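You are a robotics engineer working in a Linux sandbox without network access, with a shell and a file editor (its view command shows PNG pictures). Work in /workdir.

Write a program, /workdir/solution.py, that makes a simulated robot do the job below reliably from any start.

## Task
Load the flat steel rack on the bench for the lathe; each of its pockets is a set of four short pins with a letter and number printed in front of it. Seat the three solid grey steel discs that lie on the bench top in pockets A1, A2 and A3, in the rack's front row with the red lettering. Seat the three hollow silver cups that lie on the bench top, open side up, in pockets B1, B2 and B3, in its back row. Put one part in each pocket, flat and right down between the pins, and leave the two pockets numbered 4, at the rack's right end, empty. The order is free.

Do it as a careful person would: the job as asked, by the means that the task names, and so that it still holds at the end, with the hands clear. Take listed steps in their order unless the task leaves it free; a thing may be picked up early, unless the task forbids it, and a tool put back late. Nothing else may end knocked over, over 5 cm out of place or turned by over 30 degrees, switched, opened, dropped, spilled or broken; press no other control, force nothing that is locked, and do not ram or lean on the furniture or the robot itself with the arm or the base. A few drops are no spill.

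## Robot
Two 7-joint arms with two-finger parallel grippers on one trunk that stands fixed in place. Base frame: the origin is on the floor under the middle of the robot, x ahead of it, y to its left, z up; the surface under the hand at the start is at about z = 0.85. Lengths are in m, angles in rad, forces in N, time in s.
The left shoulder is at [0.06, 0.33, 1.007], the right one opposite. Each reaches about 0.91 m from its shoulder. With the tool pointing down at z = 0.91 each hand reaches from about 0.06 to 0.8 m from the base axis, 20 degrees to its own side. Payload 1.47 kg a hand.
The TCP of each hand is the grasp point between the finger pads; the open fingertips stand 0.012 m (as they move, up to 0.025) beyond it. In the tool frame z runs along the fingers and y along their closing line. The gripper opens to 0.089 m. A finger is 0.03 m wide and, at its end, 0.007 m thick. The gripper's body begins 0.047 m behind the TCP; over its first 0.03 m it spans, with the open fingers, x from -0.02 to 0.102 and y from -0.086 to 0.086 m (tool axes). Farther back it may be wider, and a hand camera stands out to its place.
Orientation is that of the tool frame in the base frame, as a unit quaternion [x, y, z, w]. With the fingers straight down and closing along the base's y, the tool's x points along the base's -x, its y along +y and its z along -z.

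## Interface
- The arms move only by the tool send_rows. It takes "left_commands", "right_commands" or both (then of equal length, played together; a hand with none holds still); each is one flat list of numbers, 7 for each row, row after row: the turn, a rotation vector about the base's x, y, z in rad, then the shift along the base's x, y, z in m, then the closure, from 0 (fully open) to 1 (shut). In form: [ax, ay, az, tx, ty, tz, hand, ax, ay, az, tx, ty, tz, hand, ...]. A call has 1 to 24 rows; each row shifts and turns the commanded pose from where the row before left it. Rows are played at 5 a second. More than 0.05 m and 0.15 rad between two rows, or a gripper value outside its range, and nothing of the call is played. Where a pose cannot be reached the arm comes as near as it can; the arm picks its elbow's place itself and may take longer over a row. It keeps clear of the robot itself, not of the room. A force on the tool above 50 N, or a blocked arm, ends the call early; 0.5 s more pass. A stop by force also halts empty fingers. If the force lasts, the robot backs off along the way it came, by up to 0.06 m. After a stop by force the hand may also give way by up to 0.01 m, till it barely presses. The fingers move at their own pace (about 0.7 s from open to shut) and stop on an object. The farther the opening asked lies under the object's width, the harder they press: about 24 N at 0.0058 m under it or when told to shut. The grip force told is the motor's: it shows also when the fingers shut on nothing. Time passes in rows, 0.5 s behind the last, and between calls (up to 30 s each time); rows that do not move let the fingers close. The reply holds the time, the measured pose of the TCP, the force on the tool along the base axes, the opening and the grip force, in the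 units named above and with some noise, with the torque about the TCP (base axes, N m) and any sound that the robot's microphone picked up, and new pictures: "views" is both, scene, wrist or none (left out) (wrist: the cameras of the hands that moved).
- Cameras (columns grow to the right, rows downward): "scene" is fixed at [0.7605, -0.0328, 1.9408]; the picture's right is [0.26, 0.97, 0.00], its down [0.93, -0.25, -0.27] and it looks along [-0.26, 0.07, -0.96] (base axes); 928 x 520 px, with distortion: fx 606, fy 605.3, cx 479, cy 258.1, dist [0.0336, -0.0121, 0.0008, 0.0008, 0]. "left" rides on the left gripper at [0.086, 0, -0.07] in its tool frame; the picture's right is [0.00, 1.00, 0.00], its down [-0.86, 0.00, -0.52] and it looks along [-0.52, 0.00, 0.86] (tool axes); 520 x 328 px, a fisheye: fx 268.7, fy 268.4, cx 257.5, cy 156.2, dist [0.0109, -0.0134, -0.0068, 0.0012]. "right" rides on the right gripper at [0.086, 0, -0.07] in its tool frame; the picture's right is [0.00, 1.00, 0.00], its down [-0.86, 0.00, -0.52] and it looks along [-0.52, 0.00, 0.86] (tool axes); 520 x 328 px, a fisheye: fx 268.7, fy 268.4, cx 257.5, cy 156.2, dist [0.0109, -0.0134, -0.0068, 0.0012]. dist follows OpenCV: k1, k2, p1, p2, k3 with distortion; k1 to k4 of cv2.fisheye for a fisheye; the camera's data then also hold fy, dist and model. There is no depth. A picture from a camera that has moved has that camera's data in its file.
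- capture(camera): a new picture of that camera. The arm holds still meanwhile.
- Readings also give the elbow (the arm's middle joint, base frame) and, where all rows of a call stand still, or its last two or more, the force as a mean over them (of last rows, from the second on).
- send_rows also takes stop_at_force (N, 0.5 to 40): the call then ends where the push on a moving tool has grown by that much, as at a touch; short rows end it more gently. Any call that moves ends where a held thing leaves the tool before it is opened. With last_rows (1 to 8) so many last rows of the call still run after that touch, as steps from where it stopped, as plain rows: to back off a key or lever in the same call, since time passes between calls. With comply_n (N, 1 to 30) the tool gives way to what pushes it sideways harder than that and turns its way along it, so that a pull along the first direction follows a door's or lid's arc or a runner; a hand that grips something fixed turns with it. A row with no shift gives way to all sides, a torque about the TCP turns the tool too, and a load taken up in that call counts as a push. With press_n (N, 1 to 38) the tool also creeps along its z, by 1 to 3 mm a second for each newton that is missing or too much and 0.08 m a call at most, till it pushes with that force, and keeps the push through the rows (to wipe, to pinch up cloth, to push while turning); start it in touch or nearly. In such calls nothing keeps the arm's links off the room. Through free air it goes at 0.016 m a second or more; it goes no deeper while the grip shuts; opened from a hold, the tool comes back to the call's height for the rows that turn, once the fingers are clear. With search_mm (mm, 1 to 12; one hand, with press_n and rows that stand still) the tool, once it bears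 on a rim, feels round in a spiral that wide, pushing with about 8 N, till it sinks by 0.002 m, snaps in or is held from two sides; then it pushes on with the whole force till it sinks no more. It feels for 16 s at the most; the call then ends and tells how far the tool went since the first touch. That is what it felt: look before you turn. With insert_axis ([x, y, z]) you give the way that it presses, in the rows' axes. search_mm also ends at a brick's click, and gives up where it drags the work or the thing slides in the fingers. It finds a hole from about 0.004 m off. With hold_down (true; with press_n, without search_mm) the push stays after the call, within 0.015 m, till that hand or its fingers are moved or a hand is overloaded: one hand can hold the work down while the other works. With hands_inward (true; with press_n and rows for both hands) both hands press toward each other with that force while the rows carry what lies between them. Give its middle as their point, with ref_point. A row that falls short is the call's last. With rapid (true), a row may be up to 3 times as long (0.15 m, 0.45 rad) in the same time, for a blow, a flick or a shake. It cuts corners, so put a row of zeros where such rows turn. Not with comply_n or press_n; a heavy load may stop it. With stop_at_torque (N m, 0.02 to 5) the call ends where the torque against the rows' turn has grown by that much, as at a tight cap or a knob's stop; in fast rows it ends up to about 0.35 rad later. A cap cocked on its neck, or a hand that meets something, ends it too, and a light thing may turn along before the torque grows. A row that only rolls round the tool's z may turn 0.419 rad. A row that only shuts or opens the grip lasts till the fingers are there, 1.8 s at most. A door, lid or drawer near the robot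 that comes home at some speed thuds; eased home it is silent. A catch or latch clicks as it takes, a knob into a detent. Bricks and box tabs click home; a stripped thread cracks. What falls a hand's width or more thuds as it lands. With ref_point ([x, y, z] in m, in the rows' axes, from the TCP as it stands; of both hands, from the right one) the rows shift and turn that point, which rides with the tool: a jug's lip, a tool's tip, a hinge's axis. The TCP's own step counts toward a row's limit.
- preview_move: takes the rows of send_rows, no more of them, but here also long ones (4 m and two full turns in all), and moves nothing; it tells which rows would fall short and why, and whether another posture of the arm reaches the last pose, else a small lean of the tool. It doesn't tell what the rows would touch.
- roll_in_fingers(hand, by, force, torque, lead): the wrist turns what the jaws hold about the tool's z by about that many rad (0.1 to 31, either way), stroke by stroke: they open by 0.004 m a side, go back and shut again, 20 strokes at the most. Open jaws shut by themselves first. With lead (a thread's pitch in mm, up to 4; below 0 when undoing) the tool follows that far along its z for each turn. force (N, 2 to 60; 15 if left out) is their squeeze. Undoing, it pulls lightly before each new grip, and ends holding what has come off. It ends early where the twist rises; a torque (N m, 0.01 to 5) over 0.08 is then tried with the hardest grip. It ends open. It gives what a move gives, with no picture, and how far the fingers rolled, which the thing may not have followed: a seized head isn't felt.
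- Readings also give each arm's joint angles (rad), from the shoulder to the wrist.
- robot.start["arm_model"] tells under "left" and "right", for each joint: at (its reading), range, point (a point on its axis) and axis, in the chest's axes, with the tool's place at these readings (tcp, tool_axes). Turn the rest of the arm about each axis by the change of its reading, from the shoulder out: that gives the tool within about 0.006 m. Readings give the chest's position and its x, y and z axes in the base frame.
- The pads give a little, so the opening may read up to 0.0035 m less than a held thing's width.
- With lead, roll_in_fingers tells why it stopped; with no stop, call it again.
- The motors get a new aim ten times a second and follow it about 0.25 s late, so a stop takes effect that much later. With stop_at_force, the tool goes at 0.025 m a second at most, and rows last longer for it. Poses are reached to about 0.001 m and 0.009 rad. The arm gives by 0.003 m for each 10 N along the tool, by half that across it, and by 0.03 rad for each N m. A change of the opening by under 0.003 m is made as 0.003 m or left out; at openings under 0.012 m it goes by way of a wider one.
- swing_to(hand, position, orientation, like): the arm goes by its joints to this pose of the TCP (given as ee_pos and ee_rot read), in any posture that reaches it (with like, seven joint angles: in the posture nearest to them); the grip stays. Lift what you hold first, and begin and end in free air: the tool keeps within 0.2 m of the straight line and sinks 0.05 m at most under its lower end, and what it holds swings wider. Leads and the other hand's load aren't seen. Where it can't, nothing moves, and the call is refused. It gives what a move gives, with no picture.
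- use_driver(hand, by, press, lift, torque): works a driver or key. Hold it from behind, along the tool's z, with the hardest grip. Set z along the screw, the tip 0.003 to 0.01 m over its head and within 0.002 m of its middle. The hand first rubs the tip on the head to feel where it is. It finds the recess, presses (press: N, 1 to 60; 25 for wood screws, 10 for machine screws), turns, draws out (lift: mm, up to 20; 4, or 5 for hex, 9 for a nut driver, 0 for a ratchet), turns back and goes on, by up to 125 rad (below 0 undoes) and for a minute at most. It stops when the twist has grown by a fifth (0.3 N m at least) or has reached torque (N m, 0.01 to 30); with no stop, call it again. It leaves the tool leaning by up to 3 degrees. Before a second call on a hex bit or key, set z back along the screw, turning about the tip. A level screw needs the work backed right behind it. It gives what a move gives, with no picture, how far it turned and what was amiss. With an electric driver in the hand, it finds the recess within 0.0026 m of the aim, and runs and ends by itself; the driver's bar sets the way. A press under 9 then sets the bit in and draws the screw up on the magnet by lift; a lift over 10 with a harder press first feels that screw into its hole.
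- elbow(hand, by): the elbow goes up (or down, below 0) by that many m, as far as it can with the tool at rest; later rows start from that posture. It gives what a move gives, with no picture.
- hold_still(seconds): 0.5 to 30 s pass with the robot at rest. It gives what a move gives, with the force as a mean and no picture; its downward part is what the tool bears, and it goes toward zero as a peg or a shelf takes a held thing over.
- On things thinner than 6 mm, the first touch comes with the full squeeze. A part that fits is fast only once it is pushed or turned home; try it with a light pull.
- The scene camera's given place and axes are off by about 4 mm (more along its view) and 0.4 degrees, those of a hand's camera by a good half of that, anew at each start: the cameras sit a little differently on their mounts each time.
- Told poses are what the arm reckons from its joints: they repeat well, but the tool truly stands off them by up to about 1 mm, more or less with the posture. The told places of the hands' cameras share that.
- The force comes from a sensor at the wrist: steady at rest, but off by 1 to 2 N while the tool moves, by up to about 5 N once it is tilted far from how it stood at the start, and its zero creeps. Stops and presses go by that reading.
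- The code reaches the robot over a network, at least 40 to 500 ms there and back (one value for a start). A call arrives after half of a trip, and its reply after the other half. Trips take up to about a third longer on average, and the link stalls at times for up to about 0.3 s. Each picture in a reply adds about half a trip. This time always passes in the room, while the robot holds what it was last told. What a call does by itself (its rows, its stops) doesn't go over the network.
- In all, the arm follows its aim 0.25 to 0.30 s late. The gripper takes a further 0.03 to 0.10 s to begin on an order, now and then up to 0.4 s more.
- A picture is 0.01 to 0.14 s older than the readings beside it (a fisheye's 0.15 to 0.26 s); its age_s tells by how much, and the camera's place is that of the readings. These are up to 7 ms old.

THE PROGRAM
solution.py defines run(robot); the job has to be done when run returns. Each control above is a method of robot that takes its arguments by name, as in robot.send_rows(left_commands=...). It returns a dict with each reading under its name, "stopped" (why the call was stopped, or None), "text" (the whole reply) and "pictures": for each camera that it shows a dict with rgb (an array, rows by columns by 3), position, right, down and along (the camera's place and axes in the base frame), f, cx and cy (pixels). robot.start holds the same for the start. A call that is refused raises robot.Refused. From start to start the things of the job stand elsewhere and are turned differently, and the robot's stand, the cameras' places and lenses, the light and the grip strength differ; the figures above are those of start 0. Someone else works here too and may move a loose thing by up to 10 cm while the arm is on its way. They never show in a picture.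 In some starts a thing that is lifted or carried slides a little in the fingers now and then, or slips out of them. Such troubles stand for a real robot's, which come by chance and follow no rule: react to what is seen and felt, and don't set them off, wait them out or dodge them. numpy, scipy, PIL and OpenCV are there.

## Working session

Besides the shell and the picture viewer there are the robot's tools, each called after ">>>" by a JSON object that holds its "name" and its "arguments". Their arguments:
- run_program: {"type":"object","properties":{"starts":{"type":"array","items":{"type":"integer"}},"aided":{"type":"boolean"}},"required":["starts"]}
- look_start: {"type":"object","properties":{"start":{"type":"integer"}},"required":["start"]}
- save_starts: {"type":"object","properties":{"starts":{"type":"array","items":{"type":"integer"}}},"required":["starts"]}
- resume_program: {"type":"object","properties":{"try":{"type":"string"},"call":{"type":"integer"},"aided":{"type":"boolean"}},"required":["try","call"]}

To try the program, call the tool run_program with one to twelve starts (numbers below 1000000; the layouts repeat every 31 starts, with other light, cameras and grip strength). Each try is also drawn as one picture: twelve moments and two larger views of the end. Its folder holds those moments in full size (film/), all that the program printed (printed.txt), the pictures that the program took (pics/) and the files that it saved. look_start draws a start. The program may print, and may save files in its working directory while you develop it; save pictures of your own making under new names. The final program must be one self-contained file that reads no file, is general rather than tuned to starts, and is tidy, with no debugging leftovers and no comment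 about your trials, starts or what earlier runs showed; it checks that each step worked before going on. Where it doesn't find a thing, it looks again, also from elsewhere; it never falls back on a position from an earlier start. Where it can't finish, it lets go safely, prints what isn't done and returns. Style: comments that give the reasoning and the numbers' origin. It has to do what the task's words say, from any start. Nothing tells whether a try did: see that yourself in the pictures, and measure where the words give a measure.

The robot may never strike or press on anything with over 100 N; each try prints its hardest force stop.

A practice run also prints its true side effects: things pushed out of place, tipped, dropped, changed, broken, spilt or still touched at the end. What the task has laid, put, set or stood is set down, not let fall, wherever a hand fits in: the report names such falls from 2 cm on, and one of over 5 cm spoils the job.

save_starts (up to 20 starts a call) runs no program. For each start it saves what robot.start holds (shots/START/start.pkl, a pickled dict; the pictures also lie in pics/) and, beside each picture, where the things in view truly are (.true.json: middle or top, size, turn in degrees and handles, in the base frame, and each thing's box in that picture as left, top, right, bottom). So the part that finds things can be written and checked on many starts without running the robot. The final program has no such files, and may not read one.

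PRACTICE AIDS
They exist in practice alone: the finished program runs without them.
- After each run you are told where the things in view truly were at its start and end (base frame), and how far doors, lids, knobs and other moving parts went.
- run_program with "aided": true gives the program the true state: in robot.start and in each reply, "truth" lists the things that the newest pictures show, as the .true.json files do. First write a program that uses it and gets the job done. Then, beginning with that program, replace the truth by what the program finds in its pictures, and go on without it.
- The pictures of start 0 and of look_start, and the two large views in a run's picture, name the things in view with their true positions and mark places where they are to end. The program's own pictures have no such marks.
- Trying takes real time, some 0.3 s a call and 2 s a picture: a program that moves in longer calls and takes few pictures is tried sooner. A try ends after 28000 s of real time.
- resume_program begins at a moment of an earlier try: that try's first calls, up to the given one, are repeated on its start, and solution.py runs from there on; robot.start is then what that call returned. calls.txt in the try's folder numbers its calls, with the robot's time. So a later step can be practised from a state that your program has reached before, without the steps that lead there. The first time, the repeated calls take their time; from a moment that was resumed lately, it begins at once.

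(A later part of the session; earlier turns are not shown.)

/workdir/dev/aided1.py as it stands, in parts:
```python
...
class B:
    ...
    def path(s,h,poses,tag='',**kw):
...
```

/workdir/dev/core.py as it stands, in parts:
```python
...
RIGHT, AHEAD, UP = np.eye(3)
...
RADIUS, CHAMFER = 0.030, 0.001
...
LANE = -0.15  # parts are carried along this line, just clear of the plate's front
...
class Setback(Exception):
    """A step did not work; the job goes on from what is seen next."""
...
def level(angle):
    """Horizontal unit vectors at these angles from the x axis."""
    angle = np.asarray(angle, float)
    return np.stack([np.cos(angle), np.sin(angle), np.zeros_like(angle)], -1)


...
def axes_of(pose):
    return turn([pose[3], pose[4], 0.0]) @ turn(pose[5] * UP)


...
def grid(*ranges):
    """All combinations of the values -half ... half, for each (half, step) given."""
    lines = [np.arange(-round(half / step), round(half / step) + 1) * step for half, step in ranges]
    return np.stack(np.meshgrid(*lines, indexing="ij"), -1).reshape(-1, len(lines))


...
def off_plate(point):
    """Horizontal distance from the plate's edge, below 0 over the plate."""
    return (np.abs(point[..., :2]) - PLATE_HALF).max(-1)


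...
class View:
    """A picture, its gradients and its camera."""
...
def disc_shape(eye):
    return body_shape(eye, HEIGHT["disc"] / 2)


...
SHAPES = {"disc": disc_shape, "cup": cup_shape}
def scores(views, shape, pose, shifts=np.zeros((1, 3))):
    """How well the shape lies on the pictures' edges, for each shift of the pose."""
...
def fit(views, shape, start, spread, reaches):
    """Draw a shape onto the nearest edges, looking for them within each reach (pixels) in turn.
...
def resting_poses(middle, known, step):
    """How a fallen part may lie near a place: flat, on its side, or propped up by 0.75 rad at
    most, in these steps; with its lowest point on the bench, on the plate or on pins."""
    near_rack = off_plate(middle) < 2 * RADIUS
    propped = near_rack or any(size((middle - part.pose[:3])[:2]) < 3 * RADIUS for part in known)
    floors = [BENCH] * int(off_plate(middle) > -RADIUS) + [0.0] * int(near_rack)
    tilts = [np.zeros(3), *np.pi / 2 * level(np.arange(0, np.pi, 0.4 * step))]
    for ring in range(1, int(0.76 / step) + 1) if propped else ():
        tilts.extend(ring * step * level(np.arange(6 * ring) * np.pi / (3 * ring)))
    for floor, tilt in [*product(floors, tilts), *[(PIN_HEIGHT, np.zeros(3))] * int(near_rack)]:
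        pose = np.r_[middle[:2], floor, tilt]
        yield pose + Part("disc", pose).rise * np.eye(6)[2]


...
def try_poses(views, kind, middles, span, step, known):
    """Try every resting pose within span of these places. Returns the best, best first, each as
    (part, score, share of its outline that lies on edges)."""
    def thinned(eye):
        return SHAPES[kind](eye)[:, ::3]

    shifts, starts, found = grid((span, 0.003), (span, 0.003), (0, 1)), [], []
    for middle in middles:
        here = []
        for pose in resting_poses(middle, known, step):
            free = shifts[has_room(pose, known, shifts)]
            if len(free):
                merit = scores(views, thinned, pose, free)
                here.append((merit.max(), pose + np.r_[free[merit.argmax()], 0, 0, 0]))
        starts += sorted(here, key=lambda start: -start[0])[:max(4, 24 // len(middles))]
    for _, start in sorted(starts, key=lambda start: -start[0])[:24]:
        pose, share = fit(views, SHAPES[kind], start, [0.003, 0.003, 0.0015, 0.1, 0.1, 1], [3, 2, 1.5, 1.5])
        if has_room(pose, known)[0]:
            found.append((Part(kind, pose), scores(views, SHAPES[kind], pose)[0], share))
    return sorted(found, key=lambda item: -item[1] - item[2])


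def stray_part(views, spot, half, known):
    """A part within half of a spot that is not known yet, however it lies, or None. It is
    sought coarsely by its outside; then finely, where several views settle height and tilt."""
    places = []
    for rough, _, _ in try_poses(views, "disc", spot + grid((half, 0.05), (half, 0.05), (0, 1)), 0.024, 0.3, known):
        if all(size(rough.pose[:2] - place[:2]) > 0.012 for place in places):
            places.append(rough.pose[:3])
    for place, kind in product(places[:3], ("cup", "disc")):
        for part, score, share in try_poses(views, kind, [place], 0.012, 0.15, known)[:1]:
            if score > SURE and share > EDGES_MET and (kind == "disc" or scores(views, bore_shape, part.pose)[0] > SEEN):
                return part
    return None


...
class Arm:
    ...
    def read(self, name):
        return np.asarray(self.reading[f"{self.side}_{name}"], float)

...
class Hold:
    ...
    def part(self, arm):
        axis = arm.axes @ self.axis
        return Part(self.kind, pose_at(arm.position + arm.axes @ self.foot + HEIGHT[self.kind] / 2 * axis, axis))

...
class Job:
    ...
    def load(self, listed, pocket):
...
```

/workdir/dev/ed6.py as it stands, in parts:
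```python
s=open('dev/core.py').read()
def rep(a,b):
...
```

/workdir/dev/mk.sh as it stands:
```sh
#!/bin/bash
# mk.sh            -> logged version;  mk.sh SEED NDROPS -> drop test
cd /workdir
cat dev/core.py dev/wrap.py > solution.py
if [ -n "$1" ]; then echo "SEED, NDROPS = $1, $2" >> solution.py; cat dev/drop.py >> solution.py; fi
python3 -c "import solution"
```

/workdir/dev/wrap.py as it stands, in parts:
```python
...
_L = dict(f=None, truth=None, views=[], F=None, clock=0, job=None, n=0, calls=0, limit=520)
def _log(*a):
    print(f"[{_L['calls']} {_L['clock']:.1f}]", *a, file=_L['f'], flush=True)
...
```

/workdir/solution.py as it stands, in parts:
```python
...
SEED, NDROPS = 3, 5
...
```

```bash
cd /workdir; export OMP_NUM_THREADS=1 OPENBLAS_NUM_THREADS=1; cat > dev/t_prof.py <<'EOF'
import sys,time,pickle,copy; sys.path.insert(0,'dev')
from core import *
np.set_printoptions(precision=2,suppress=True,linewidth=220)
L=pickle.load(open('runs/010_start9/views.pkl','rb'));V={v['n']:v for v in L}
def mk(v):
    w=View(v['pic']);w.origin,w.axes=v['origin'],v['axes'];return w
for n in (44,96):
    views=[mk(V[n+i]) for i in range(3)]
    pose=np.r_[-0.1581,-0.1494,0.018,np.radians([88.7,15]),0]
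    ax=axes_of(pose)[:,2]
    for sig in (0,1,1.5,2.2):
        vs=[copy.copy(v) for v in views]
        for v in vs:
            if sig: v.edges=cv2.GaussianBlur(v.edges,(0,0),sig)
        print(n,sig,scores(vs,lambda e:disc_shape(e)[:,::3],pose,np.arange(-4,4.1,0.5)[:,None]*ax*0.001))
        best=max(scores(vs,lambda e:disc_shape(e)[:,::3],np.r_[-0.12,-0.1,z,np.pi/2,0,0],grid((0.1,0.002),(0.022,0.001),(0,1))).max() for z in (0.018,0.03))
        print('   clutter',best)
EOF
python3 dev/t_prof.py
```

```text
44 0 [ 0.04  0.08  0.13  0.22  0.34  0.46  0.54  0.6   0.62  0.59  0.51  0.4   0.26  0.12  0.02 -0.03 -0.03]
   clutter 0.35385861992836
44 1 [ 0.05  0.09  0.15  0.23  0.32  0.41  0.49  0.53  0.55  0.52  0.45  0.36  0.25  0.14  0.06  0.   -0.02]
   clutter 0.3359374205271403
44 1.5 [ 0.06  0.1   0.16  0.23  0.3   0.37  0.43  0.46  0.47  0.45  0.39  0.32  0.23  0.15  0.08  0.03 -0.  ]
   clutter 0.3162894994020462
44 2.2 [0.08 0.12 0.16 0.22 0.27 0.31 0.35 0.37 0.37 0.35 0.32 0.27 0.21 0.15 0.1  0.05 0.02]
   clutter 0.290582612156868
96 0 [-0.02  0.02  0.07  0.16  0.28  0.46  0.57  0.61  0.58  0.49  0.36  0.19  0.06  0.01  0.    0.   -0.01]
   clutter 0.3119663745164871
96 1 [-0.03  0.02  0.09  0.18  0.29  0.4   0.49  0.53  0.51  0.44  0.33  0.21  0.11  0.05  0.01 -0.   -0.01]
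   clutter 0.30043137570222217
96 1.5 [-0.03  0.02  0.09  0.18  0.27  0.36  0.42  0.45  0.44  0.39  0.31  0.22  0.14  0.07  0.03  0.   -0.01]
   clutter 0.29175548752148944
96 2.2 [-0.01  0.04  0.1   0.17  0.23  0.29  0.33  0.35  0.34  0.31  0.27  0.21  0.15  0.1   0.06  0.02 -0.01]
   clutter 0.28308285772800446
```

```bash
cd /workdir; export OMP_NUM_THREADS=1 OPENBLAS_NUM_THREADS=1; python3 - <<'EOF'
s=open('dev/core.py').read()
a='''    shifts, starts, found = grid((span, 0.003), (span, 0.003), (0, 1)), [], []
'''
b='''    # An edge still scores when it is missed by 1 mm, but hardly when missed by 1.5 mm.
    shifts, starts, found = grid((span, 0.002), (span, 0.002), (0, 1)), [], []
'''
assert a in s
open('dev/core.py','w').write(s.replace(a,b))
EOF
(python3 dev/t_stray.py 010_start9 44,44,44,44,76,76,96,96,96,96 > dev/o1.txt &  python3 dev/t_stray.py 008_start1 4,29; python3 dev/t_stray.py 007_start1 11,24,50; python3 dev/t_stray.py 010_start9 44,44,96,96; wait) | cut -c1-200; cut -c1-200 dev/o1.txt
```

```text
4 34s want None got None | disc 0.53/0.21 b0.39 t1 ; cup 0.51/0.24 b0.51 t0 ; disc 0.53/0.20 b0.39 t1 ; cup 0.30/0.19 b0.28 t91 ; disc 0.26/0.25 b0.00 t18 ; cup 0.25/0.20 b0.27 t91 ; disc 0.27/0.26 b0
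29 22s want cup [17.2  8.8 18. ] 90 got disc [-0.7  0.1 -0.6] [91.7  7.5] | disc 0.65/0.60 b0.00 t92 ; cup 0.64/0.59 b0.00 t91 ; disc 0.66/0.61 b0.00 t92
11 34s want cup [-32.7 -72.4  18. ] 90 got disc [-0.3 -1.  -1. ] [89.4  7.4] | disc 0.65/0.48 b0.00 t90 ; cup 0.64/0.52 b0.00 t90 ; disc 0.66/0.47 b0.00 t90
24 24s want cup [ -1.9 -18.9  23. ] 19 got cup [-0.4 -0.4 -1.2] [ 14.9 -11.4] | disc 0.69/0.50 b0.71 t16 ; cup 0.72/0.51 b0.71 t19
50 28s want cup [ 2.1 -1.3 26. ] 27 got cup [ 0.1  0.2 -0.3] [26.8 -0.9] | disc 0.73/0.49 b0.62 t20 ; cup 0.76/0.59 b0.76 t27
44 44s want cup [  9.2 -66.3  18. ] 90 got None | disc 0.43/0.36 b0.00 t90 ; cup 0.38/0.34 b0.00 t90 ; disc 0.43/0.36 b0.00 t90 ; cup 0.47/0.29 b0.00 t90 ; disc 0.48/0.29 b0.00 t90 ; cup 0.48/0.27 b0.
44 37s want cup [  6. -65.  18.] 90 got disc [ 0.1 -0.5 -0.6] [88.3 15.1] | disc 0.65/0.49 b0.00 t90 ; cup 0.63/0.55 b0.00 t90 ; disc 0.65/0.49 b0.00 t90
96 29s want cup [ 1.2  0.3 18. ] 90 got disc [-0.3  0.  -0.5] [89.7 14.4] | disc 0.59/0.47 b0.00 t91 ; cup 0.60/0.53 b0.00 t90 ; disc 0.61/0.56 b0.00 t91
96 34s want cup [ 1.4  0.9 18. ] 90 got disc [-0.4  0.1 -0.5] [89.8 15. ] | disc 0.47/0.36 b0.00 t91 ; cup 0.60/0.54 b0.00 t90 ; disc 0.61/0.54 b0.00 t91
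44 49s want cup [  9.3 -69.3  18. ] 90 got None | disc 0.43/0.36 b0.00 t90 ; cup 0.38/0.34 b0.00 t90 ; disc 0.43/0.35 b0.00 t90 ; cup 0.29/0.41 b0.00 t91 ; disc 0.38/0.36 b0.00 t90 ; cup 0.46/0.28 b0.
44 38s want cup [  5.3 -64.9  18. ] 90 got None | disc 0.42/0.34 b0.00 t90 ; cup 0.37/0.34 b0.00 t90 ; disc 0.43/0.35 b0.00 t90 ; cup 0.47/0.28 b0.00 t90 ; disc 0.48/0.29 b0.00 t90 ; cup 0.36/0.32 b0.
44 24s want cup [  4.9 -65.5  18. ] 90 got disc [ 0.  -0.5 -0.6] [88.3 15.1] | disc 0.65/0.49 b0.00 t90 ; cup 0.63/0.55 b0.00 t90 ; disc 0.65/0.49 b0.00 t90
44 41s want cup [  5.8 -67.   18. ] 90 got None | disc 0.43/0.35 b0.00 t90 ; cup 0.37/0.35 b0.00 t90 ; disc 0.43/0.36 b0.00 t90 ; cup 0.38/0.31 b0.00 t90 ; disc 0.46/0.32 b0.00 t90 ; cup 0.47/0.29 b0.
76 38s want cup [22.4 10.2 18. ] 90 got disc [-0.4 -0.  -0.4] [89.9 14.8] | disc 0.60/0.51 b0.00 t91 ; cup 0.60/0.54 b0.00 t90 ; disc 0.60/0.52 b0.00 t91
76 41s want cup [21.1 12.3 18. ] 90 got disc [-0.4 -0.  -0.4] [89.9 14.8] | disc 0.59/0.51 b0.00 t91 ; cup 0.60/0.54 b0.00 t90 ; disc 0.60/0.51 b0.00 t91
96 37s want cup [-1.6 -3.4 18. ] 90 got disc [-0.3  0.  -0.5] [89.7 14.4] | disc 0.59/0.46 b0.00 t91 ; cup 0.60/0.53 b0.00 t90 ; disc 0.61/0.56 b0.00 t91
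96 40s want cup [ 2.6 -0.6 18. ] 90 got disc [-0.3  0.  -0.5] [89.7 14.5] | disc 0.60/0.48 b0.00 t91 ; cup 0.60/0.52 b0.00 t90 ; disc 0.61/0.56 b0.00 t91
96 22s want cup [ 2.3 -0.3 18. ] 90 got disc [-0.3  0.  -0.5] [89.7 14.4] | disc 0.61/0.47 b0.00 t91 ; cup 0.60/0.52 b0.00 t90 ; disc 0.61/0.56 b0.00 t91
96 24s want cup [ 1.6  1.3 18. ] 90 got disc [-0.3  0.  -0.5] [89.7 14.4] | disc 0.61/0.48 b0.00 t91 ; cup 0.60/0.53 b0.00 t90 ; disc 0.61/0.56 b0.00 t91
```

```bash
cd /workdir; export OMP_NUM_THREADS=1 OPENBLAS_NUM_THREADS=1; cat > dev/t_prof.py <<'EOF'
import sys,time,pickle,copy; sys.path.insert(0,'dev')
from core import *
np.set_printoptions(precision=2,suppress=True,linewidth=220)
L=pickle.load(open('runs/010_start9/views.pkl','rb'));V={v['n']:v for v in L}
def mk(v):
    w=View(v['pic']);w.origin,w.axes=v['origin'],v['axes'];return w
views=[mk(V[44+i]) for i in range(3)]
th=lambda e:disc_shape(e)[:,::3]
sh=grid((0.024,0.002),(0.024,0.002),(0,1))
for mid in ([-0.158-0.0092,-0.149+0.0163],[-0.158-0.0058,-0.149+0.017]):
    mid=np.r_[mid,0];here=[]
    for pose in resting_poses(mid,[],0.3):
        m=scores(views,th,pose,sh);here.append((m.max(),pose+np.r_[sh[m.argmax()],0,0,0]))
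    for m,p in sorted(here,key=lambda s:-s[0])[:8]:
        q,share=fit(views, disc_shape, p, [0.003, 0.003, 0.0015, 0.1, 0.1, 1], [3, 2, 1.5, 1.5])
        print(f'{m:.2f} full {scores(views,disc_shape,p)[0]:.2f}',p[:3]*1000,np.degrees(p[3:5]),'->',q[:3]*1000,np.degrees(q[3:5]),f'{share:.2f} {scores(views,disc_shape,q)[0]:.2f}')
    print()
pose=np.r_[-0.1581,-0.1494,0.018,np.radians([88.7,15]),0]
for a in np.arange(2,18,1.5):
    p=pose.copy();p[3:5]=np.pi/2*level(np.radians(a))[:2]
    print(a,scores(views,th,p,grid((0.003,0.0005),(0.003,0.0005),(0,1))).max())
EOF
python3 dev/t_prof.py
```

```text
0.55 full 0.40 [-161.2 -118.7   18. ] [-89.98   1.94] -> [-161.1  -118.52   17.99] [-91.39   2.9 ] 0.31 0.37
0.54 full 0.42 [-167.2 -118.7   30. ] [90.  0.] -> [-166.72 -117.76   30.08] [89.75 -0.58] 0.36 0.43
0.53 full 0.39 [-161.2 -118.7   18. ] [90.  0.] -> [-161.02 -118.33   18.09] [88.54 -0.42] 0.29 0.33
0.53 full 0.40 [-167.2 -118.7   30. ] [-89.98   1.94] -> [-166.73 -117.7    30.08] [-89.98   1.07] 0.33 0.42
0.48 full 0.50 [-157.2 -148.7   18. ] [89.35 10.77] -> [-158.05 -148.91   17.43] [89.19 12.85] 0.42 0.58
0.46 full 0.42 [-167.2 -120.7   30. ] [89.35 10.77] -> [-167.65 -121.11   29.85] [88.23 10.33] 0.25 0.43
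0.44 full 0.40 [-153.2 -148.7   18. ] [87.42 21.39] -> [-153.05 -148.43   17.89] [87.15 20.51] 0.26 0.43
0.41 full 0.33 [-187.2 -120.7   30. ] [-89.1  12.7] -> [-187.05 -120.18   29.97] [-88.46  12.15] 0.20 0.33

0.54 full 0.43 [-165.8 -118.    30. ] [90.  0.] -> [-166.5  -117.65   30.01] [90.02 -0.75] 0.36 0.43
0.54 full 0.43 [-165.8 -118.    30. ] [-89.98   1.94] -> [-166.32 -117.59   30.03] [-89.78   0.93] 0.36 0.42
0.51 full 0.36 [-151.8 -118.    18. ] [90.  0.] -> [-151.87 -117.88   18.  ] [89.34 -0.65] 0.31 0.35
0.51 full 0.36 [-145.8 -118.    18. ] [-89.98   1.94] -> [-145.79 -117.99   18.05] [-91.01   1.09] 0.32 0.36
0.49 full 0.50 [-157.8 -150.    18. ] [89.35 10.77] -> [-157.84 -149.55   17.47] [88.42 14.64] 0.48 0.65
0.47 full 0.41 [-153.8 -148.    18. ] [87.42 21.39] -> [-153.35 -147.86   17.89] [87.64 21.7 ] 0.26 0.41
0.42 full 0.39 [-165.8 -120.    30. ] [89.35 10.77] -> [-166.24 -119.77   30.06] [90.49 10.79] 0.22 0.39
0.41 full 0.33 [-151.8 -116.    18. ] [-89.1  12.7] -> [-152.   -114.97   18.02] [-88.11  12.74] 0.18 0.29

2.0 0.30197584132353467
3.5 0.3620312710603078
5.0 0.440692941347758
6.5 0.5272515813509623
8.0 0.6006841460863749
9.5 0.6224480072657267
11.0 0.6027333935101827
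12.5 0.5408349434534708
14.0 0.45373378197352093
15.5 0.365970512231191
17.0 0.28535128633181256
```

```bash
cd /workdir; export OMP_NUM_THREADS=1 OPENBLAS_NUM_THREADS=1; python3 - <<'EOF'
s=open('dev/core.py').read()
def rep(a,b):
    global s
    assert s.count(a)==1,(s.count(a),a)
    s=s.replace(a,b)
rep('''                merit = scores(views, thinned, pose, free)
                here.append((merit.max(), pose + np.r_[free[merit.argmax()], 0, 0, 0]))
        starts += sorted(here, key=lambda start: -start[0])[:max(4, 24 // len(middles))]
    for _, start in sorted(starts, key=lambda start: -start[0])[:24]:
''','''                start = pose + np.r_[free[scores(views, thinned, pose, free).argmax()], 0, 0, 0]
                here.append((scores(views, SHAPES[kind], start)[0], start))
        starts += sorted(here, key=lambda start: -start[0])[:max(6, 20 // len(middles))]
    for _, start in sorted(starts, key=lambda start: -start[0])[:60]:
''')
rep('''    # An edge still scores when it is missed by 1 mm, but hardly when missed by 1.5 mm.
    shifts, starts, found = grid((span, 0.002), (span, 0.002), (0, 1)), [], []
''','''    # An edge still scores when it is missed by 1.2 mm, which is half of this step.
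    shifts, starts, found = grid((span, 0.0024), (span, 0.0024), (0, 1)), [], []
''')
open('dev/core.py','w').write(s)
EOF
(python3 dev/t_stray.py 010_start9 44,44,44,44,44,44,76,76,96,96,96,96 > dev/o1.txt &  python3 dev/t_stray.py 008_start1 4,29; python3 dev/t_stray.py 007_start1 11,24,50; python3 dev/t_stray.py 010_start9 44,44,44,44,96,96; wait) | cut -c1-200; cut -c1-200 dev/o1.txt
```

```text
4 31s want None got None | disc 0.50/0.22 b0.52 t2 ; cup 0.51/0.25 b0.51 t0 ; disc 0.52/0.22 b0.40 t2 ; cup 0.24/0.29 b0.28 t92 ; disc 0.27/0.31 b0.04 t17 ; cup 0.19/0.27 b0.15 t26 ; disc 0.28/0.29 b0
29 25s want cup [14.1 11.4 18. ] 90 got disc [-0.7  0.1 -0.6] [91.7  7.4] | disc 0.65/0.58 b0.00 t92 ; cup 0.64/0.59 b0.00 t91 ; disc 0.66/0.60 b0.00 t92
11 25s want cup [-35.2 -74.5  18. ] 90 got disc [-0.4 -0.9 -0.9] [89.6  8.3] | disc 0.66/0.48 b0.00 t89 ; cup 0.64/0.51 b0.00 t90 ; disc 0.65/0.48 b0.00 t90
24 19s want cup [  2.  -14.7  23. ] 19 got cup [-0.4 -0.4 -1.2] [ 14.8 -11.4] | disc 0.68/0.47 b0.71 t17 ; cup 0.72/0.51 b0.71 t19
50 21s want cup [ 0.1  0.4 26. ] 27 got cup [ 0.1  0.3 -0.4] [27.2 -1. ] | disc 0.73/0.48 b0.62 t20 ; cup 0.77/0.60 b0.77 t27
44 23s want cup [  4.4 -66.5  18. ] 90 got disc [ 0.1 -0.5 -0.6] [88.4 15. ] | disc 0.65/0.50 b0.00 t90 ; cup 0.63/0.55 b0.00 t90 ; disc 0.65/0.49 b0.00 t90
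44 21s want cup [  7.3 -64.1  18. ] 90 got disc [ 0.  -0.5 -0.6] [88.4 15. ] | disc 0.65/0.49 b0.00 t90 ; cup 0.63/0.55 b0.00 t90 ; disc 0.65/0.49 b0.00 t90
44 30s want cup [  8.  -65.1  18. ] 90 got None | disc 0.43/0.35 b0.00 t90 ; cup 0.37/0.34 b0.00 t90 ; disc 0.43/0.35 b0.00 t90 ; cup 0.32/0.34 b0.00 t89 ; disc 0.31/0.36 b0.00 t90 ; cup 0.48/0.41 b0.
44 22s want cup [  4.4 -65.5  18. ] 90 got disc [ 0.1 -0.5 -0.6] [88.4 15. ] | disc 0.63/0.46 b0.00 t90 ; cup 0.63/0.55 b0.00 t90 ; disc 0.65/0.49 b0.00 t90
96 20s want cup [ 1.5  0.5 18. ] 90 got disc [-0.3  0.  -0.5] [89.7 14.4] | disc 0.59/0.46 b0.00 t91 ; cup 0.60/0.53 b0.00 t90 ; disc 0.61/0.56 b0.00 t91
96 20s want cup [-0.5  1.6 18. ] 90 got disc [-0.3  0.  -0.5] [89.7 14.4] | disc 0.61/0.48 b0.00 t91 ; cup 0.61/0.52 b0.00 t90 ; disc 0.61/0.56 b0.00 t91
44 26s want cup [  6.2 -65.8  18. ] 90 got disc [ 0.  -0.5 -0.6] [88.4 15. ] | disc 0.65/0.48 b0.00 t90 ; cup 0.63/0.54 b0.00 t90 ; disc 0.65/0.49 b0.00 t90
44 22s want cup [  8.2 -66.2  18. ] 90 got disc [ 0.1 -0.5 -0.6] [88.4 15. ] | disc 0.65/0.49 b0.00 t90 ; cup 0.63/0.55 b0.00 t90 ; disc 0.65/0.49 b0.00 t90
44 34s want cup [  5.9 -67.5  18. ] 90 got None | disc 0.43/0.35 b0.00 t90 ; cup 0.45/0.27 b0.00 t94 ; disc 0.43/0.35 b0.00 t90 ; cup 0.48/0.31 b0.00 t89 ; disc 0.48/0.29 b0.00 t90 ; cup 0.48/0.41 b0.
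44 25s want cup [  8.5 -64.5  18. ] 90 got disc [ 0.1 -0.5 -0.6] [88.4 15. ] | disc 0.65/0.49 b0.00 t90 ; cup 0.63/0.55 b0.00 t90 ; disc 0.65/0.50 b0.00 t90
44 25s want cup [  8.8 -68.9  18. ] 90 got disc [ 0.1 -0.5 -0.6] [88.4 15. ] | disc 0.65/0.49 b0.00 t90 ; cup 0.63/0.55 b0.00 t90 ; disc 0.65/0.49 b0.00 t90
44 22s want cup [  5.4 -66.3  18. ] 90 got disc [ 0.  -0.5 -0.6] [88.3 15. ] | disc 0.65/0.49 b0.00 t90 ; cup 0.63/0.55 b0.00 t90 ; disc 0.65/0.49 b0.00 t90
76 21s want cup [22.2  9.1 18. ] 90 got disc [-0.3  0.  -0.7] [89.8 14.8] | disc 0.46/0.36 b0.00 t91 ; cup 0.61/0.53 b0.00 t90 ; disc 0.61/0.54 b0.00 t91
76 21s want cup [18.5  7.7 18. ] 90 got disc [-0.4 -0.  -0.4] [89.9 14.8] | disc 0.59/0.51 b0.00 t91 ; cup 0.60/0.54 b0.00 t90 ; disc 0.60/0.51 b0.00 t91
96 21s want cup [ 3.1  0.7 18. ] 90 got disc [-0.3  0.  -0.5] [89.7 14.4] | disc 0.59/0.46 b0.00 t91 ; cup 0.60/0.53 b0.00 t90 ; disc 0.61/0.56 b0.00 t91
96 20s want cup [ 1.5 -1.7 18. ] 90 got disc [-0.3 -0.  -0.4] [89.6 14.2] | disc 0.48/0.34 b0.00 t92 ; cup 0.59/0.48 b0.00 t90 ; disc 0.61/0.56 b0.00 t91
96 21s want cup [ 3.1 -1.3 18. ] 90 got disc [-0.3  0.  -0.4] [89.7 14.5] | disc 0.43/0.33 b0.00 t90 ; cup 0.60/0.52 b0.00 t90 ; disc 0.61/0.56 b0.00 t91
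96 20s want cup [ 2.  -0.7 18. ] 90 got disc [-0.3  0.  -0.5] [89.7 14.4] | disc 0.61/0.47 b0.00 t91 ; cup 0.61/0.52 b0.00 t90 ; disc 0.61/0.56 b0.00 t91
```

```bash
cd /workdir; export OMP_NUM_THREADS=1 OPENBLAS_NUM_THREADS=1; python3 - <<'EOF'
s=open('dev/core.py').read()
def rep(a,b):
    global s
    assert s.count(a)==1,(s.count(a),a)
    s=s.replace(a,b)
rep("np.arange(0, np.pi, 0.4 * step)","np.arange(0, np.pi, step / 4)")
rep("try_poses(views, kind, [place], 0.012, 0.15, known)","try_poses(views, kind, [place], 0.017, 0.15, known)")
open('dev/core.py','w').write(s)
EOF
(python3 dev/t_stray.py 010_start9 44,44,44,44,44,44,44,44,76,76,96,96 > dev/o1.txt &  python3 dev/t_stray.py 010_start9 44,44,44,44,44,44,44,44,96,96; wait) | cut -c1-260; cut -c1-260 dev/o1.txt
```

```text
44 43s want cup [  8.  -68.5  18. ] 90 got disc [ 0.1 -0.5 -0.6] [88.4 14.9] | disc 0.64/0.49 b0.00 t90 ; cup 0.63/0.55 b0.00 t90 ; disc 0.65/0.49 b0.00 t90
44 29s want cup [  6.2 -66.6  18. ] 90 got disc [ 0.1 -0.5 -0.6] [88.4 14.9] | disc 0.65/0.48 b0.00 t90 ; cup 0.63/0.55 b0.00 t90 ; disc 0.65/0.50 b0.00 t90
44 29s want cup [  7.4 -69.3  18. ] 90 got disc [ 0.1 -0.5 -0.6] [88.4 14.9] | disc 0.64/0.48 b0.00 t90 ; cup 0.63/0.55 b0.00 t90 ; disc 0.65/0.50 b0.00 t90
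44 32s want cup [  7.1 -64.3  18. ] 90 got disc [ 0.1 -0.5 -0.6] [88.4 14.9] | disc 0.64/0.48 b0.00 t90 ; cup 0.63/0.55 b0.00 t90 ; disc 0.65/0.49 b0.00 t90
44 29s want cup [  3.9 -66.7  18. ] 90 got disc [ 0.1 -0.5 -0.6] [88.4 14.8] | disc 0.64/0.49 b0.00 t90 ; cup 0.63/0.55 b0.00 t90 ; disc 0.65/0.49 b0.00 t90
44 29s want cup [  8.9 -69.   18. ] 90 got disc [ 0.1 -0.5 -0.6] [88.4 14.8] | disc 0.64/0.49 b0.00 t90 ; cup 0.63/0.55 b0.00 t90 ; disc 0.65/0.49 b0.00 t90
44 29s want cup [  8.2 -66.8  18. ] 90 got disc [ 0.1 -0.5 -0.6] [88.4 14.9] | disc 0.64/0.48 b0.00 t90 ; cup 0.64/0.54 b0.00 t90 ; disc 0.65/0.50 b0.00 t90
44 29s want cup [  6.3 -67.1  18. ] 90 got disc [ 0.1 -0.5 -0.6] [88.4 14.8] | disc 0.64/0.49 b0.00 t90 ; cup 0.63/0.54 b0.00 t90 ; disc 0.65/0.49 b0.00 t90
96 45s want cup [ 1.3 -2.4 18. ] 90 got disc [-0.2 -0.  -0.4] [89.6 13.7] | disc 0.61/0.55 b0.00 t91 ; cup 0.60/0.53 b0.00 t90 ; disc 0.61/0.56 b0.00 t91
96 56s want cup [-1.8 -0.1 18. ] 90 got disc [-0.2  0.  -0.4] [89.6 13.8] | disc 0.61/0.56 b0.00 t91 ; cup 0.60/0.53 b0.00 t90 ; disc 0.61/0.55 b0.00 t91
44 30s want cup [  4.2 -68.6  18. ] 90 got disc [ 0.1 -0.5 -0.6] [88.4 14.8] | disc 0.65/0.48 b0.00 t90 ; cup 0.63/0.55 b0.00 t90 ; disc 0.65/0.49 b0.00 t90
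44 35s want cup [  4.3 -67.9  18. ] 90 got disc [ 0.1 -0.5 -0.6] [88.4 14.8] | disc 0.65/0.49 b0.00 t90 ; cup 0.63/0.54 b0.00 t90 ; disc 0.65/0.49 b0.00 t90
44 29s want cup [  7.5 -67.9  18. ] 90 got disc [ 0.1 -0.5 -0.6] [88.4 14.8] | disc 0.65/0.48 b0.00 t90 ; cup 0.63/0.55 b0.00 t90 ; disc 0.65/0.49 b0.00 t90
44 29s want cup [  6.8 -66.4  18. ] 90 got disc [ 0.1 -0.5 -0.6] [88.4 14.9] | disc 0.64/0.48 b0.00 t90 ; cup 0.63/0.55 b0.00 t90 ; disc 0.65/0.49 b0.00 t90
44 36s want cup [  8.6 -68.9  18. ] 90 got disc [ 0.1 -0.5 -0.6] [88.4 14.9] | disc 0.65/0.48 b0.00 t90 ; cup 0.63/0.54 b0.00 t90 ; disc 0.65/0.49 b0.00 t90
44 38s want cup [  6.9 -67.4  18. ] 90 got disc [ 0.1 -0.5 -0.6] [88.4 14.9] | disc 0.64/0.49 b0.00 t90 ; cup 0.63/0.55 b0.00 t90 ; disc 0.65/0.50 b0.00 t90
44 41s want cup [  8.8 -64.4  18. ] 90 got disc [ 0.1 -0.5 -0.6] [88.4 14.8] | disc 0.64/0.49 b0.00 t90 ; cup 0.63/0.55 b0.00 t90 ; disc 0.65/0.49 b0.00 t90
44 30s want cup [  4.2 -69.7  18. ] 90 got disc [ 0.1 -0.5 -0.6] [88.4 14.9] | disc 0.64/0.49 b0.00 t90 ; cup 0.63/0.55 b0.00 t90 ; disc 0.65/0.49 b0.00 t90
76 29s want cup [23.4 11.4 18. ] 90 got disc [-0.4  0.  -0.6] [89.7 15.6] | disc 0.60/0.52 b0.00 t91 ; cup 0.60/0.54 b0.00 t90 ; disc 0.61/0.53 b0.00 t91
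76 30s want cup [21.4 11.7 18. ] 90 got disc [-0.4 -0.  -0.6] [89.7 15.7] | disc 0.61/0.51 b0.00 t91 ; cup 0.60/0.54 b0.00 t90 ; disc 0.61/0.53 b0.00 t91
96 29s want cup [ 0.8  0.3 18. ] 90 got disc [-0.2 -0.  -0.5] [89.6 13.7] | disc 0.61/0.55 b0.00 t91 ; cup 0.60/0.53 b0.00 t90 ; disc 0.61/0.55 b0.00 t91
96 34s want cup [-0.  -3.5 18. ] 90 got disc [-0.2  0.  -0.5] [89.6 13.7] | disc 0.46/0.41 b0.00 t91 ; cup 0.60/0.54 b0.00 t90 ; disc 0.61/0.56 b0.00 t91
```

```bash
cd /workdir; cat > dev/drop.py <<'EOF'

# ======================= DEV DROP TEST =======================
_rng = np.random.default_rng([SEED, int(_time.time() * 1000) % 100000])
_drops = dict(cup=0, disc=0)
_L['limit'] = 700
_carry = Job.carry
def _dropping(self, arm, part, goal):
    from_bench = off_plate(part.foot) > RADIUS
    if off_plate(goal) > 0 or _drops[part.kind] >= NDROPS or not from_bench:
        return _carry(self, arm, part, goal)
    _drops[part.kind] += 1
    y = _rng.uniform(-0.12, goal[1] + 0.005) if part.kind == 'disc' else _rng.uniform(goal[1] - 0.06, goal[1] + 0.006)
    _carry(self, arm, part, np.array([goal[0] + _rng.normal() * 0.004, LANE, 0.0]))
    n = int((y - LANE) / 0.025) + 1
    to_base = axes_of(arm.frame); step = to_base @ ((y - LANE) / n * AHEAD)
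    rows = [[0, 0, 0, *step, 1]] * n + [[0, 0, 0, 0, 0, 0, 0.1]] * 1
    arm.closure = 0.1
    arm.reading = arm.robot.send_rows(**{arm.side + '_commands': np.ravel(rows).tolist()})
    _log('DROP at', y)
    raise Setback('test drop')
Job.carry = _dropping
EOF
dev/mk.sh 4 3
```

```text
(no output)
```

>>> {"name": "run_program", "arguments": {"starts": [3,12], "aided": true}}

```text
start 3: the program ran to its end; ended at 838 s after 426 calls; force stops 0; side effects: none; picture: runs/011_start3/film.png
truly, at the start (base frame, m): turned bearing cup middle [0.5, 0.2, 0.863], turned -90.0 degrees; rack pocket b1 top [0.715, 0.065, 0.862], turned -90.0 degrees; turned bearing cup middle [0.5, 0.04, 0.863], turned -90.0 degrees; rack pocket b2 top [0.715, -0.045, 0.862], turned -90.0 degrees; turned bearing cup middle [0.5, -0.12, 0.863], turned -90.0 degrees; rack pocket b3 top [0.715, -0.155, 0.862], turned -90.0 degrees; steel billet middle [0.309, 0.31, 0.864], turned 155.0 degrees; rack pocket a1 top [0.615, 0.065, 0.862], turned -90.0 degrees; steel billet middle [0.343, 0.106, 0.864], turned 63.0 degrees; rack pocket a2 top [0.615, -0.045, 0.862], turned -90.0 degrees; steel billet middle [0.479, -0.307, 0.864], turned -56.0 degrees; rack pocket a3 top [0.615, -0.155, 0.862], turned -90.0 degrees; parts scale tare button middle [0.589, 0.205, 0.869], slid to -0.0 (shut 0.0, open 0.002); parts scale middle [0.675, 0.26, 0.859], turned -90.0 degrees
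truly, at the end (base frame, m): turned bearing cup middle [0.716, 0.064, 0.875], turned -13.0 degrees; rack pocket b1 top [0.715, 0.065, 0.862], turned -90.0 degrees; turned bearing cup middle [0.715, -0.046, 0.875], turned -90.0 degrees; rack pocket b2 top [0.715, -0.045, 0.862], turned -90.0 degrees; turned bearing cup middle [0.716, -0.155, 0.875], turned -5.0 degrees; rack pocket b3 top [0.715, -0.155, 0.862], turned -90.0 degrees; steel billet middle [0.616, 0.064, 0.876], turned -146.0 degrees; rack pocket a1 top [0.615, 0.065, 0.862], turned -90.0 degrees; steel billet middle [0.615, -0.044, 0.876], turned 67.0 degrees; rack pocket a2 top [0.615, -0.045, 0.862], turned -90.0 degrees; steel billet middle [0.616, -0.155, 0.876], turned -53.0 degrees; rack pocket a3 top [0.615, -0.155, 0.862], turned -90.0 degrees
truly, parts that move: parts scale tare button slides from 0 (shut) to 2 (open) mm: -0 at the start, -0 to -0 on the way, -0 at the end; left bench drawer slides from 0 (shut) to 380 (open) mm: 0 at the start, 0 to 0 on the way, 0 at the end; gauge plunger slides from 0 (shut) to 80 (open) mm: -0 at the start, -0 to -0 on the way, -0 at the end; right bench drawer slides from 0 (shut) to 380 (open) mm: 0 at the start, 0 to 0 on the way, 0 at the end; press ram slides from 0 (shut) to 72 (open) mm: -0 at the start, -0 to -0 on the way, -0 at the end; spray bottle trigger turns from 0 (shut) to 20 (open) degrees: -0 at the start, -0 to -0 on the way, -0 at the end
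Trying again: test drop
Trying again: test drop
Trying again: test drop
Trying again: the right hand was stopped in row 4 (right hand): the held thing left the tool; the commanded pose is now the measured one
Trying again: test drop
Trying again: test drop
All six parts are seated.

start 12: the program crashed; ended at 1845 s after 700 calls; force stops 0; side effects: none; picture: runs/011_start12/film.png
truly, at the start (base frame, m): turned bearing cup middle [0.5, 0.15, 0.863], turned -90.0 degrees; rack pocket b1 top [0.715, 0.015, 0.862], turned -90.0 degrees; turned bearing cup middle [0.5, -0.01, 0.863], turned -90.0 degrees; rack pocket b2 top [0.715, -0.095, 0.862], turned -90.0 degrees; turned bearing cup middle [0.5, -0.17, 0.863], turned -90.0 degrees; rack pocket b3 top [0.715, -0.205, 0.862], turned -90.0 degrees; steel billet middle [0.366, 0.173, 0.864], turned 69.0 degrees; rack pocket a1 top [0.615, 0.015, 0.862], turned -90.0 degrees; steel billet middle [0.381, -0.032, 0.864], turned -78.0 degrees; rack pocket a2 top [0.615, -0.095, 0.862], turned -90.0 degrees; steel billet middle [0.534, -0.437, 0.864], turned 24.0 degrees; rack pocket a3 top [0.615, -0.205, 0.862], turned -90.0 degrees; pass tray middle [0.645, 0.455, 0.877], turned -90.0 degrees; gauge plunger middle [0.675, -0.52, 1.06], slid to -0.0 (shut 0.0, open 0.08)
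truly, at the end (base frame, m): turned bearing cup middle [0.665, 0.015, 0.887], turned -92.0 degrees; rack pocket b1 top [0.715, 0.015, 0.862], turned -90.0 degrees; turned bearing cup middle [0.718, -0.095, 0.875], turned -96.0 degrees; rack pocket b2 top [0.715, -0.095, 0.862], turned -90.0 degrees; turned bearing cup middle [0.715, -0.205, 0.875], turned -83.0 degrees; rack pocket b3 top [0.715, -0.205, 0.862], turned -90.0 degrees; steel billet middle [0.419, -0.01, 0.864], turned 68.0 degrees; rack pocket a1 top [0.615, 0.015, 0.862], turned -90.0 degrees; steel billet middle [0.616, -0.097, 0.876], turned -120.0 degrees; rack pocket a2 top [0.615, -0.095, 0.862], turned -90.0 degrees; steel billet middle [0.615, -0.206, 0.876], turned 82.0 degrees; rack pocket a3 top [0.615, -0.205, 0.862], turned -90.0 degrees; parts scale tare button middle [0.589, 0.155, 0.869], slid to -0.0 (shut 0.0, open 0.002); left bench drawer middle [0.482, 0.226, 0.713], slid to 0.0 (shut 0.0, open 0.38); parts scale middle [0.675, 0.21, 0.859], turned -90.0 degrees; coolant sample beaker middle [0.825, 0.11, 0.888], turned -90.0 degrees
truly, parts that move: gauge plunger slides from 0 (shut) to 80 (open) mm: -0 at the start, -0 to -0 on the way, -0 at the end; right bench drawer slides from 0 (shut) to 380 (open) mm: 0 at the start, 0 to 0 on the way, 0 at the end; parts scale tare button slides from 0 (shut) to 2 (open) mm: -0 at the start, -0 to -0 on the way, -0 at the end; spray bottle trigger turns from 0 (shut) to 20 (open) degrees: -0 at the start, -0 to -0 on the way, -0 at the end; left bench drawer slides from 0 (shut) to 380 (open) mm: 0 at the start, 0 to 0 on the way, 0 at the end
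Trying again: test drop
Trying again: test drop
Trying again: test drop
Trying again: the right hand did not get where it was sent
Trying again: the right hand did not get where it was sent
Trying again: the right hand did not get where it was sent
Trying again: the right hand did not get where it was sent
Trying again: the right hand did not get where it was sent
Trying again: the right hand did not get where it was sent
Trying again: the disc is no longer where it was seen
Trying again: test drop
Trying again: test drop
Trying again: test drop
Trying again: the held disc cannot be seen against the pins
Trying again: the held disc cannot be seen against the pins
Trying again: the held disc cannot be seen against the pins
Traceback (most recent call last):
  File "solution.py", line 1261, in run
    try: _run(_Robot(robot))
         ~~~~^^^^^^^^^^^^^^^
  File "solution.py", line 1175, in run
    job.work()
    ~~~~~~~~^^
  File "solution.py", line 1158, in work
    self.fill(kind)
    ~~~~~~~~~^^^^^^
  File "solution.py", line 1148, in fill
    self.load(*self.next_move(kind))
    ~~~~~~~~~^^^^^^^^^^^^^^^^^^^^^^^
  File "solution.py", line 1232, in g
    try: r = f(*a, **k)
             ~^^^^^^^^^
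  File "solution.py", line 1108, in load
    self.pick(arm, part)
    ~~~~~~~~~^^^^^^^^^^^
  File "solution.py", line 1024, in pick
    arm.jaws(1)
    ~~~~~~~~^^^
  File "solution.py", line 660, in jaws
    self.send([(np.zeros(3), np.zeros(3))])
    ~~~~~~~~~^^^^^^^^^^^^^^^^^^^^^^^^^^^^^^
  File "solution.py", line 627, in send
    self.reading = self.robot.send_rows(**{f"{self.side}_commands": some.ravel().tolist()}, **options)
                   ~~~~~~~~~~~~~~~~~~~~^^^^^^^^^^^^^^^^^^^^^^^^^^^^^^^^^^^^^^^^^^^^^^^^^^^^^^^^^^^^^^^
  File "solution.py", line 1215, in call
    if _L['calls'] > _L['limit']: raise RuntimeError('dev call limit')
                                  ^^^^^^^^^^^^^^^^^^^^^^^^^^^^^^^^^^^^
RuntimeError: dev call limit
```

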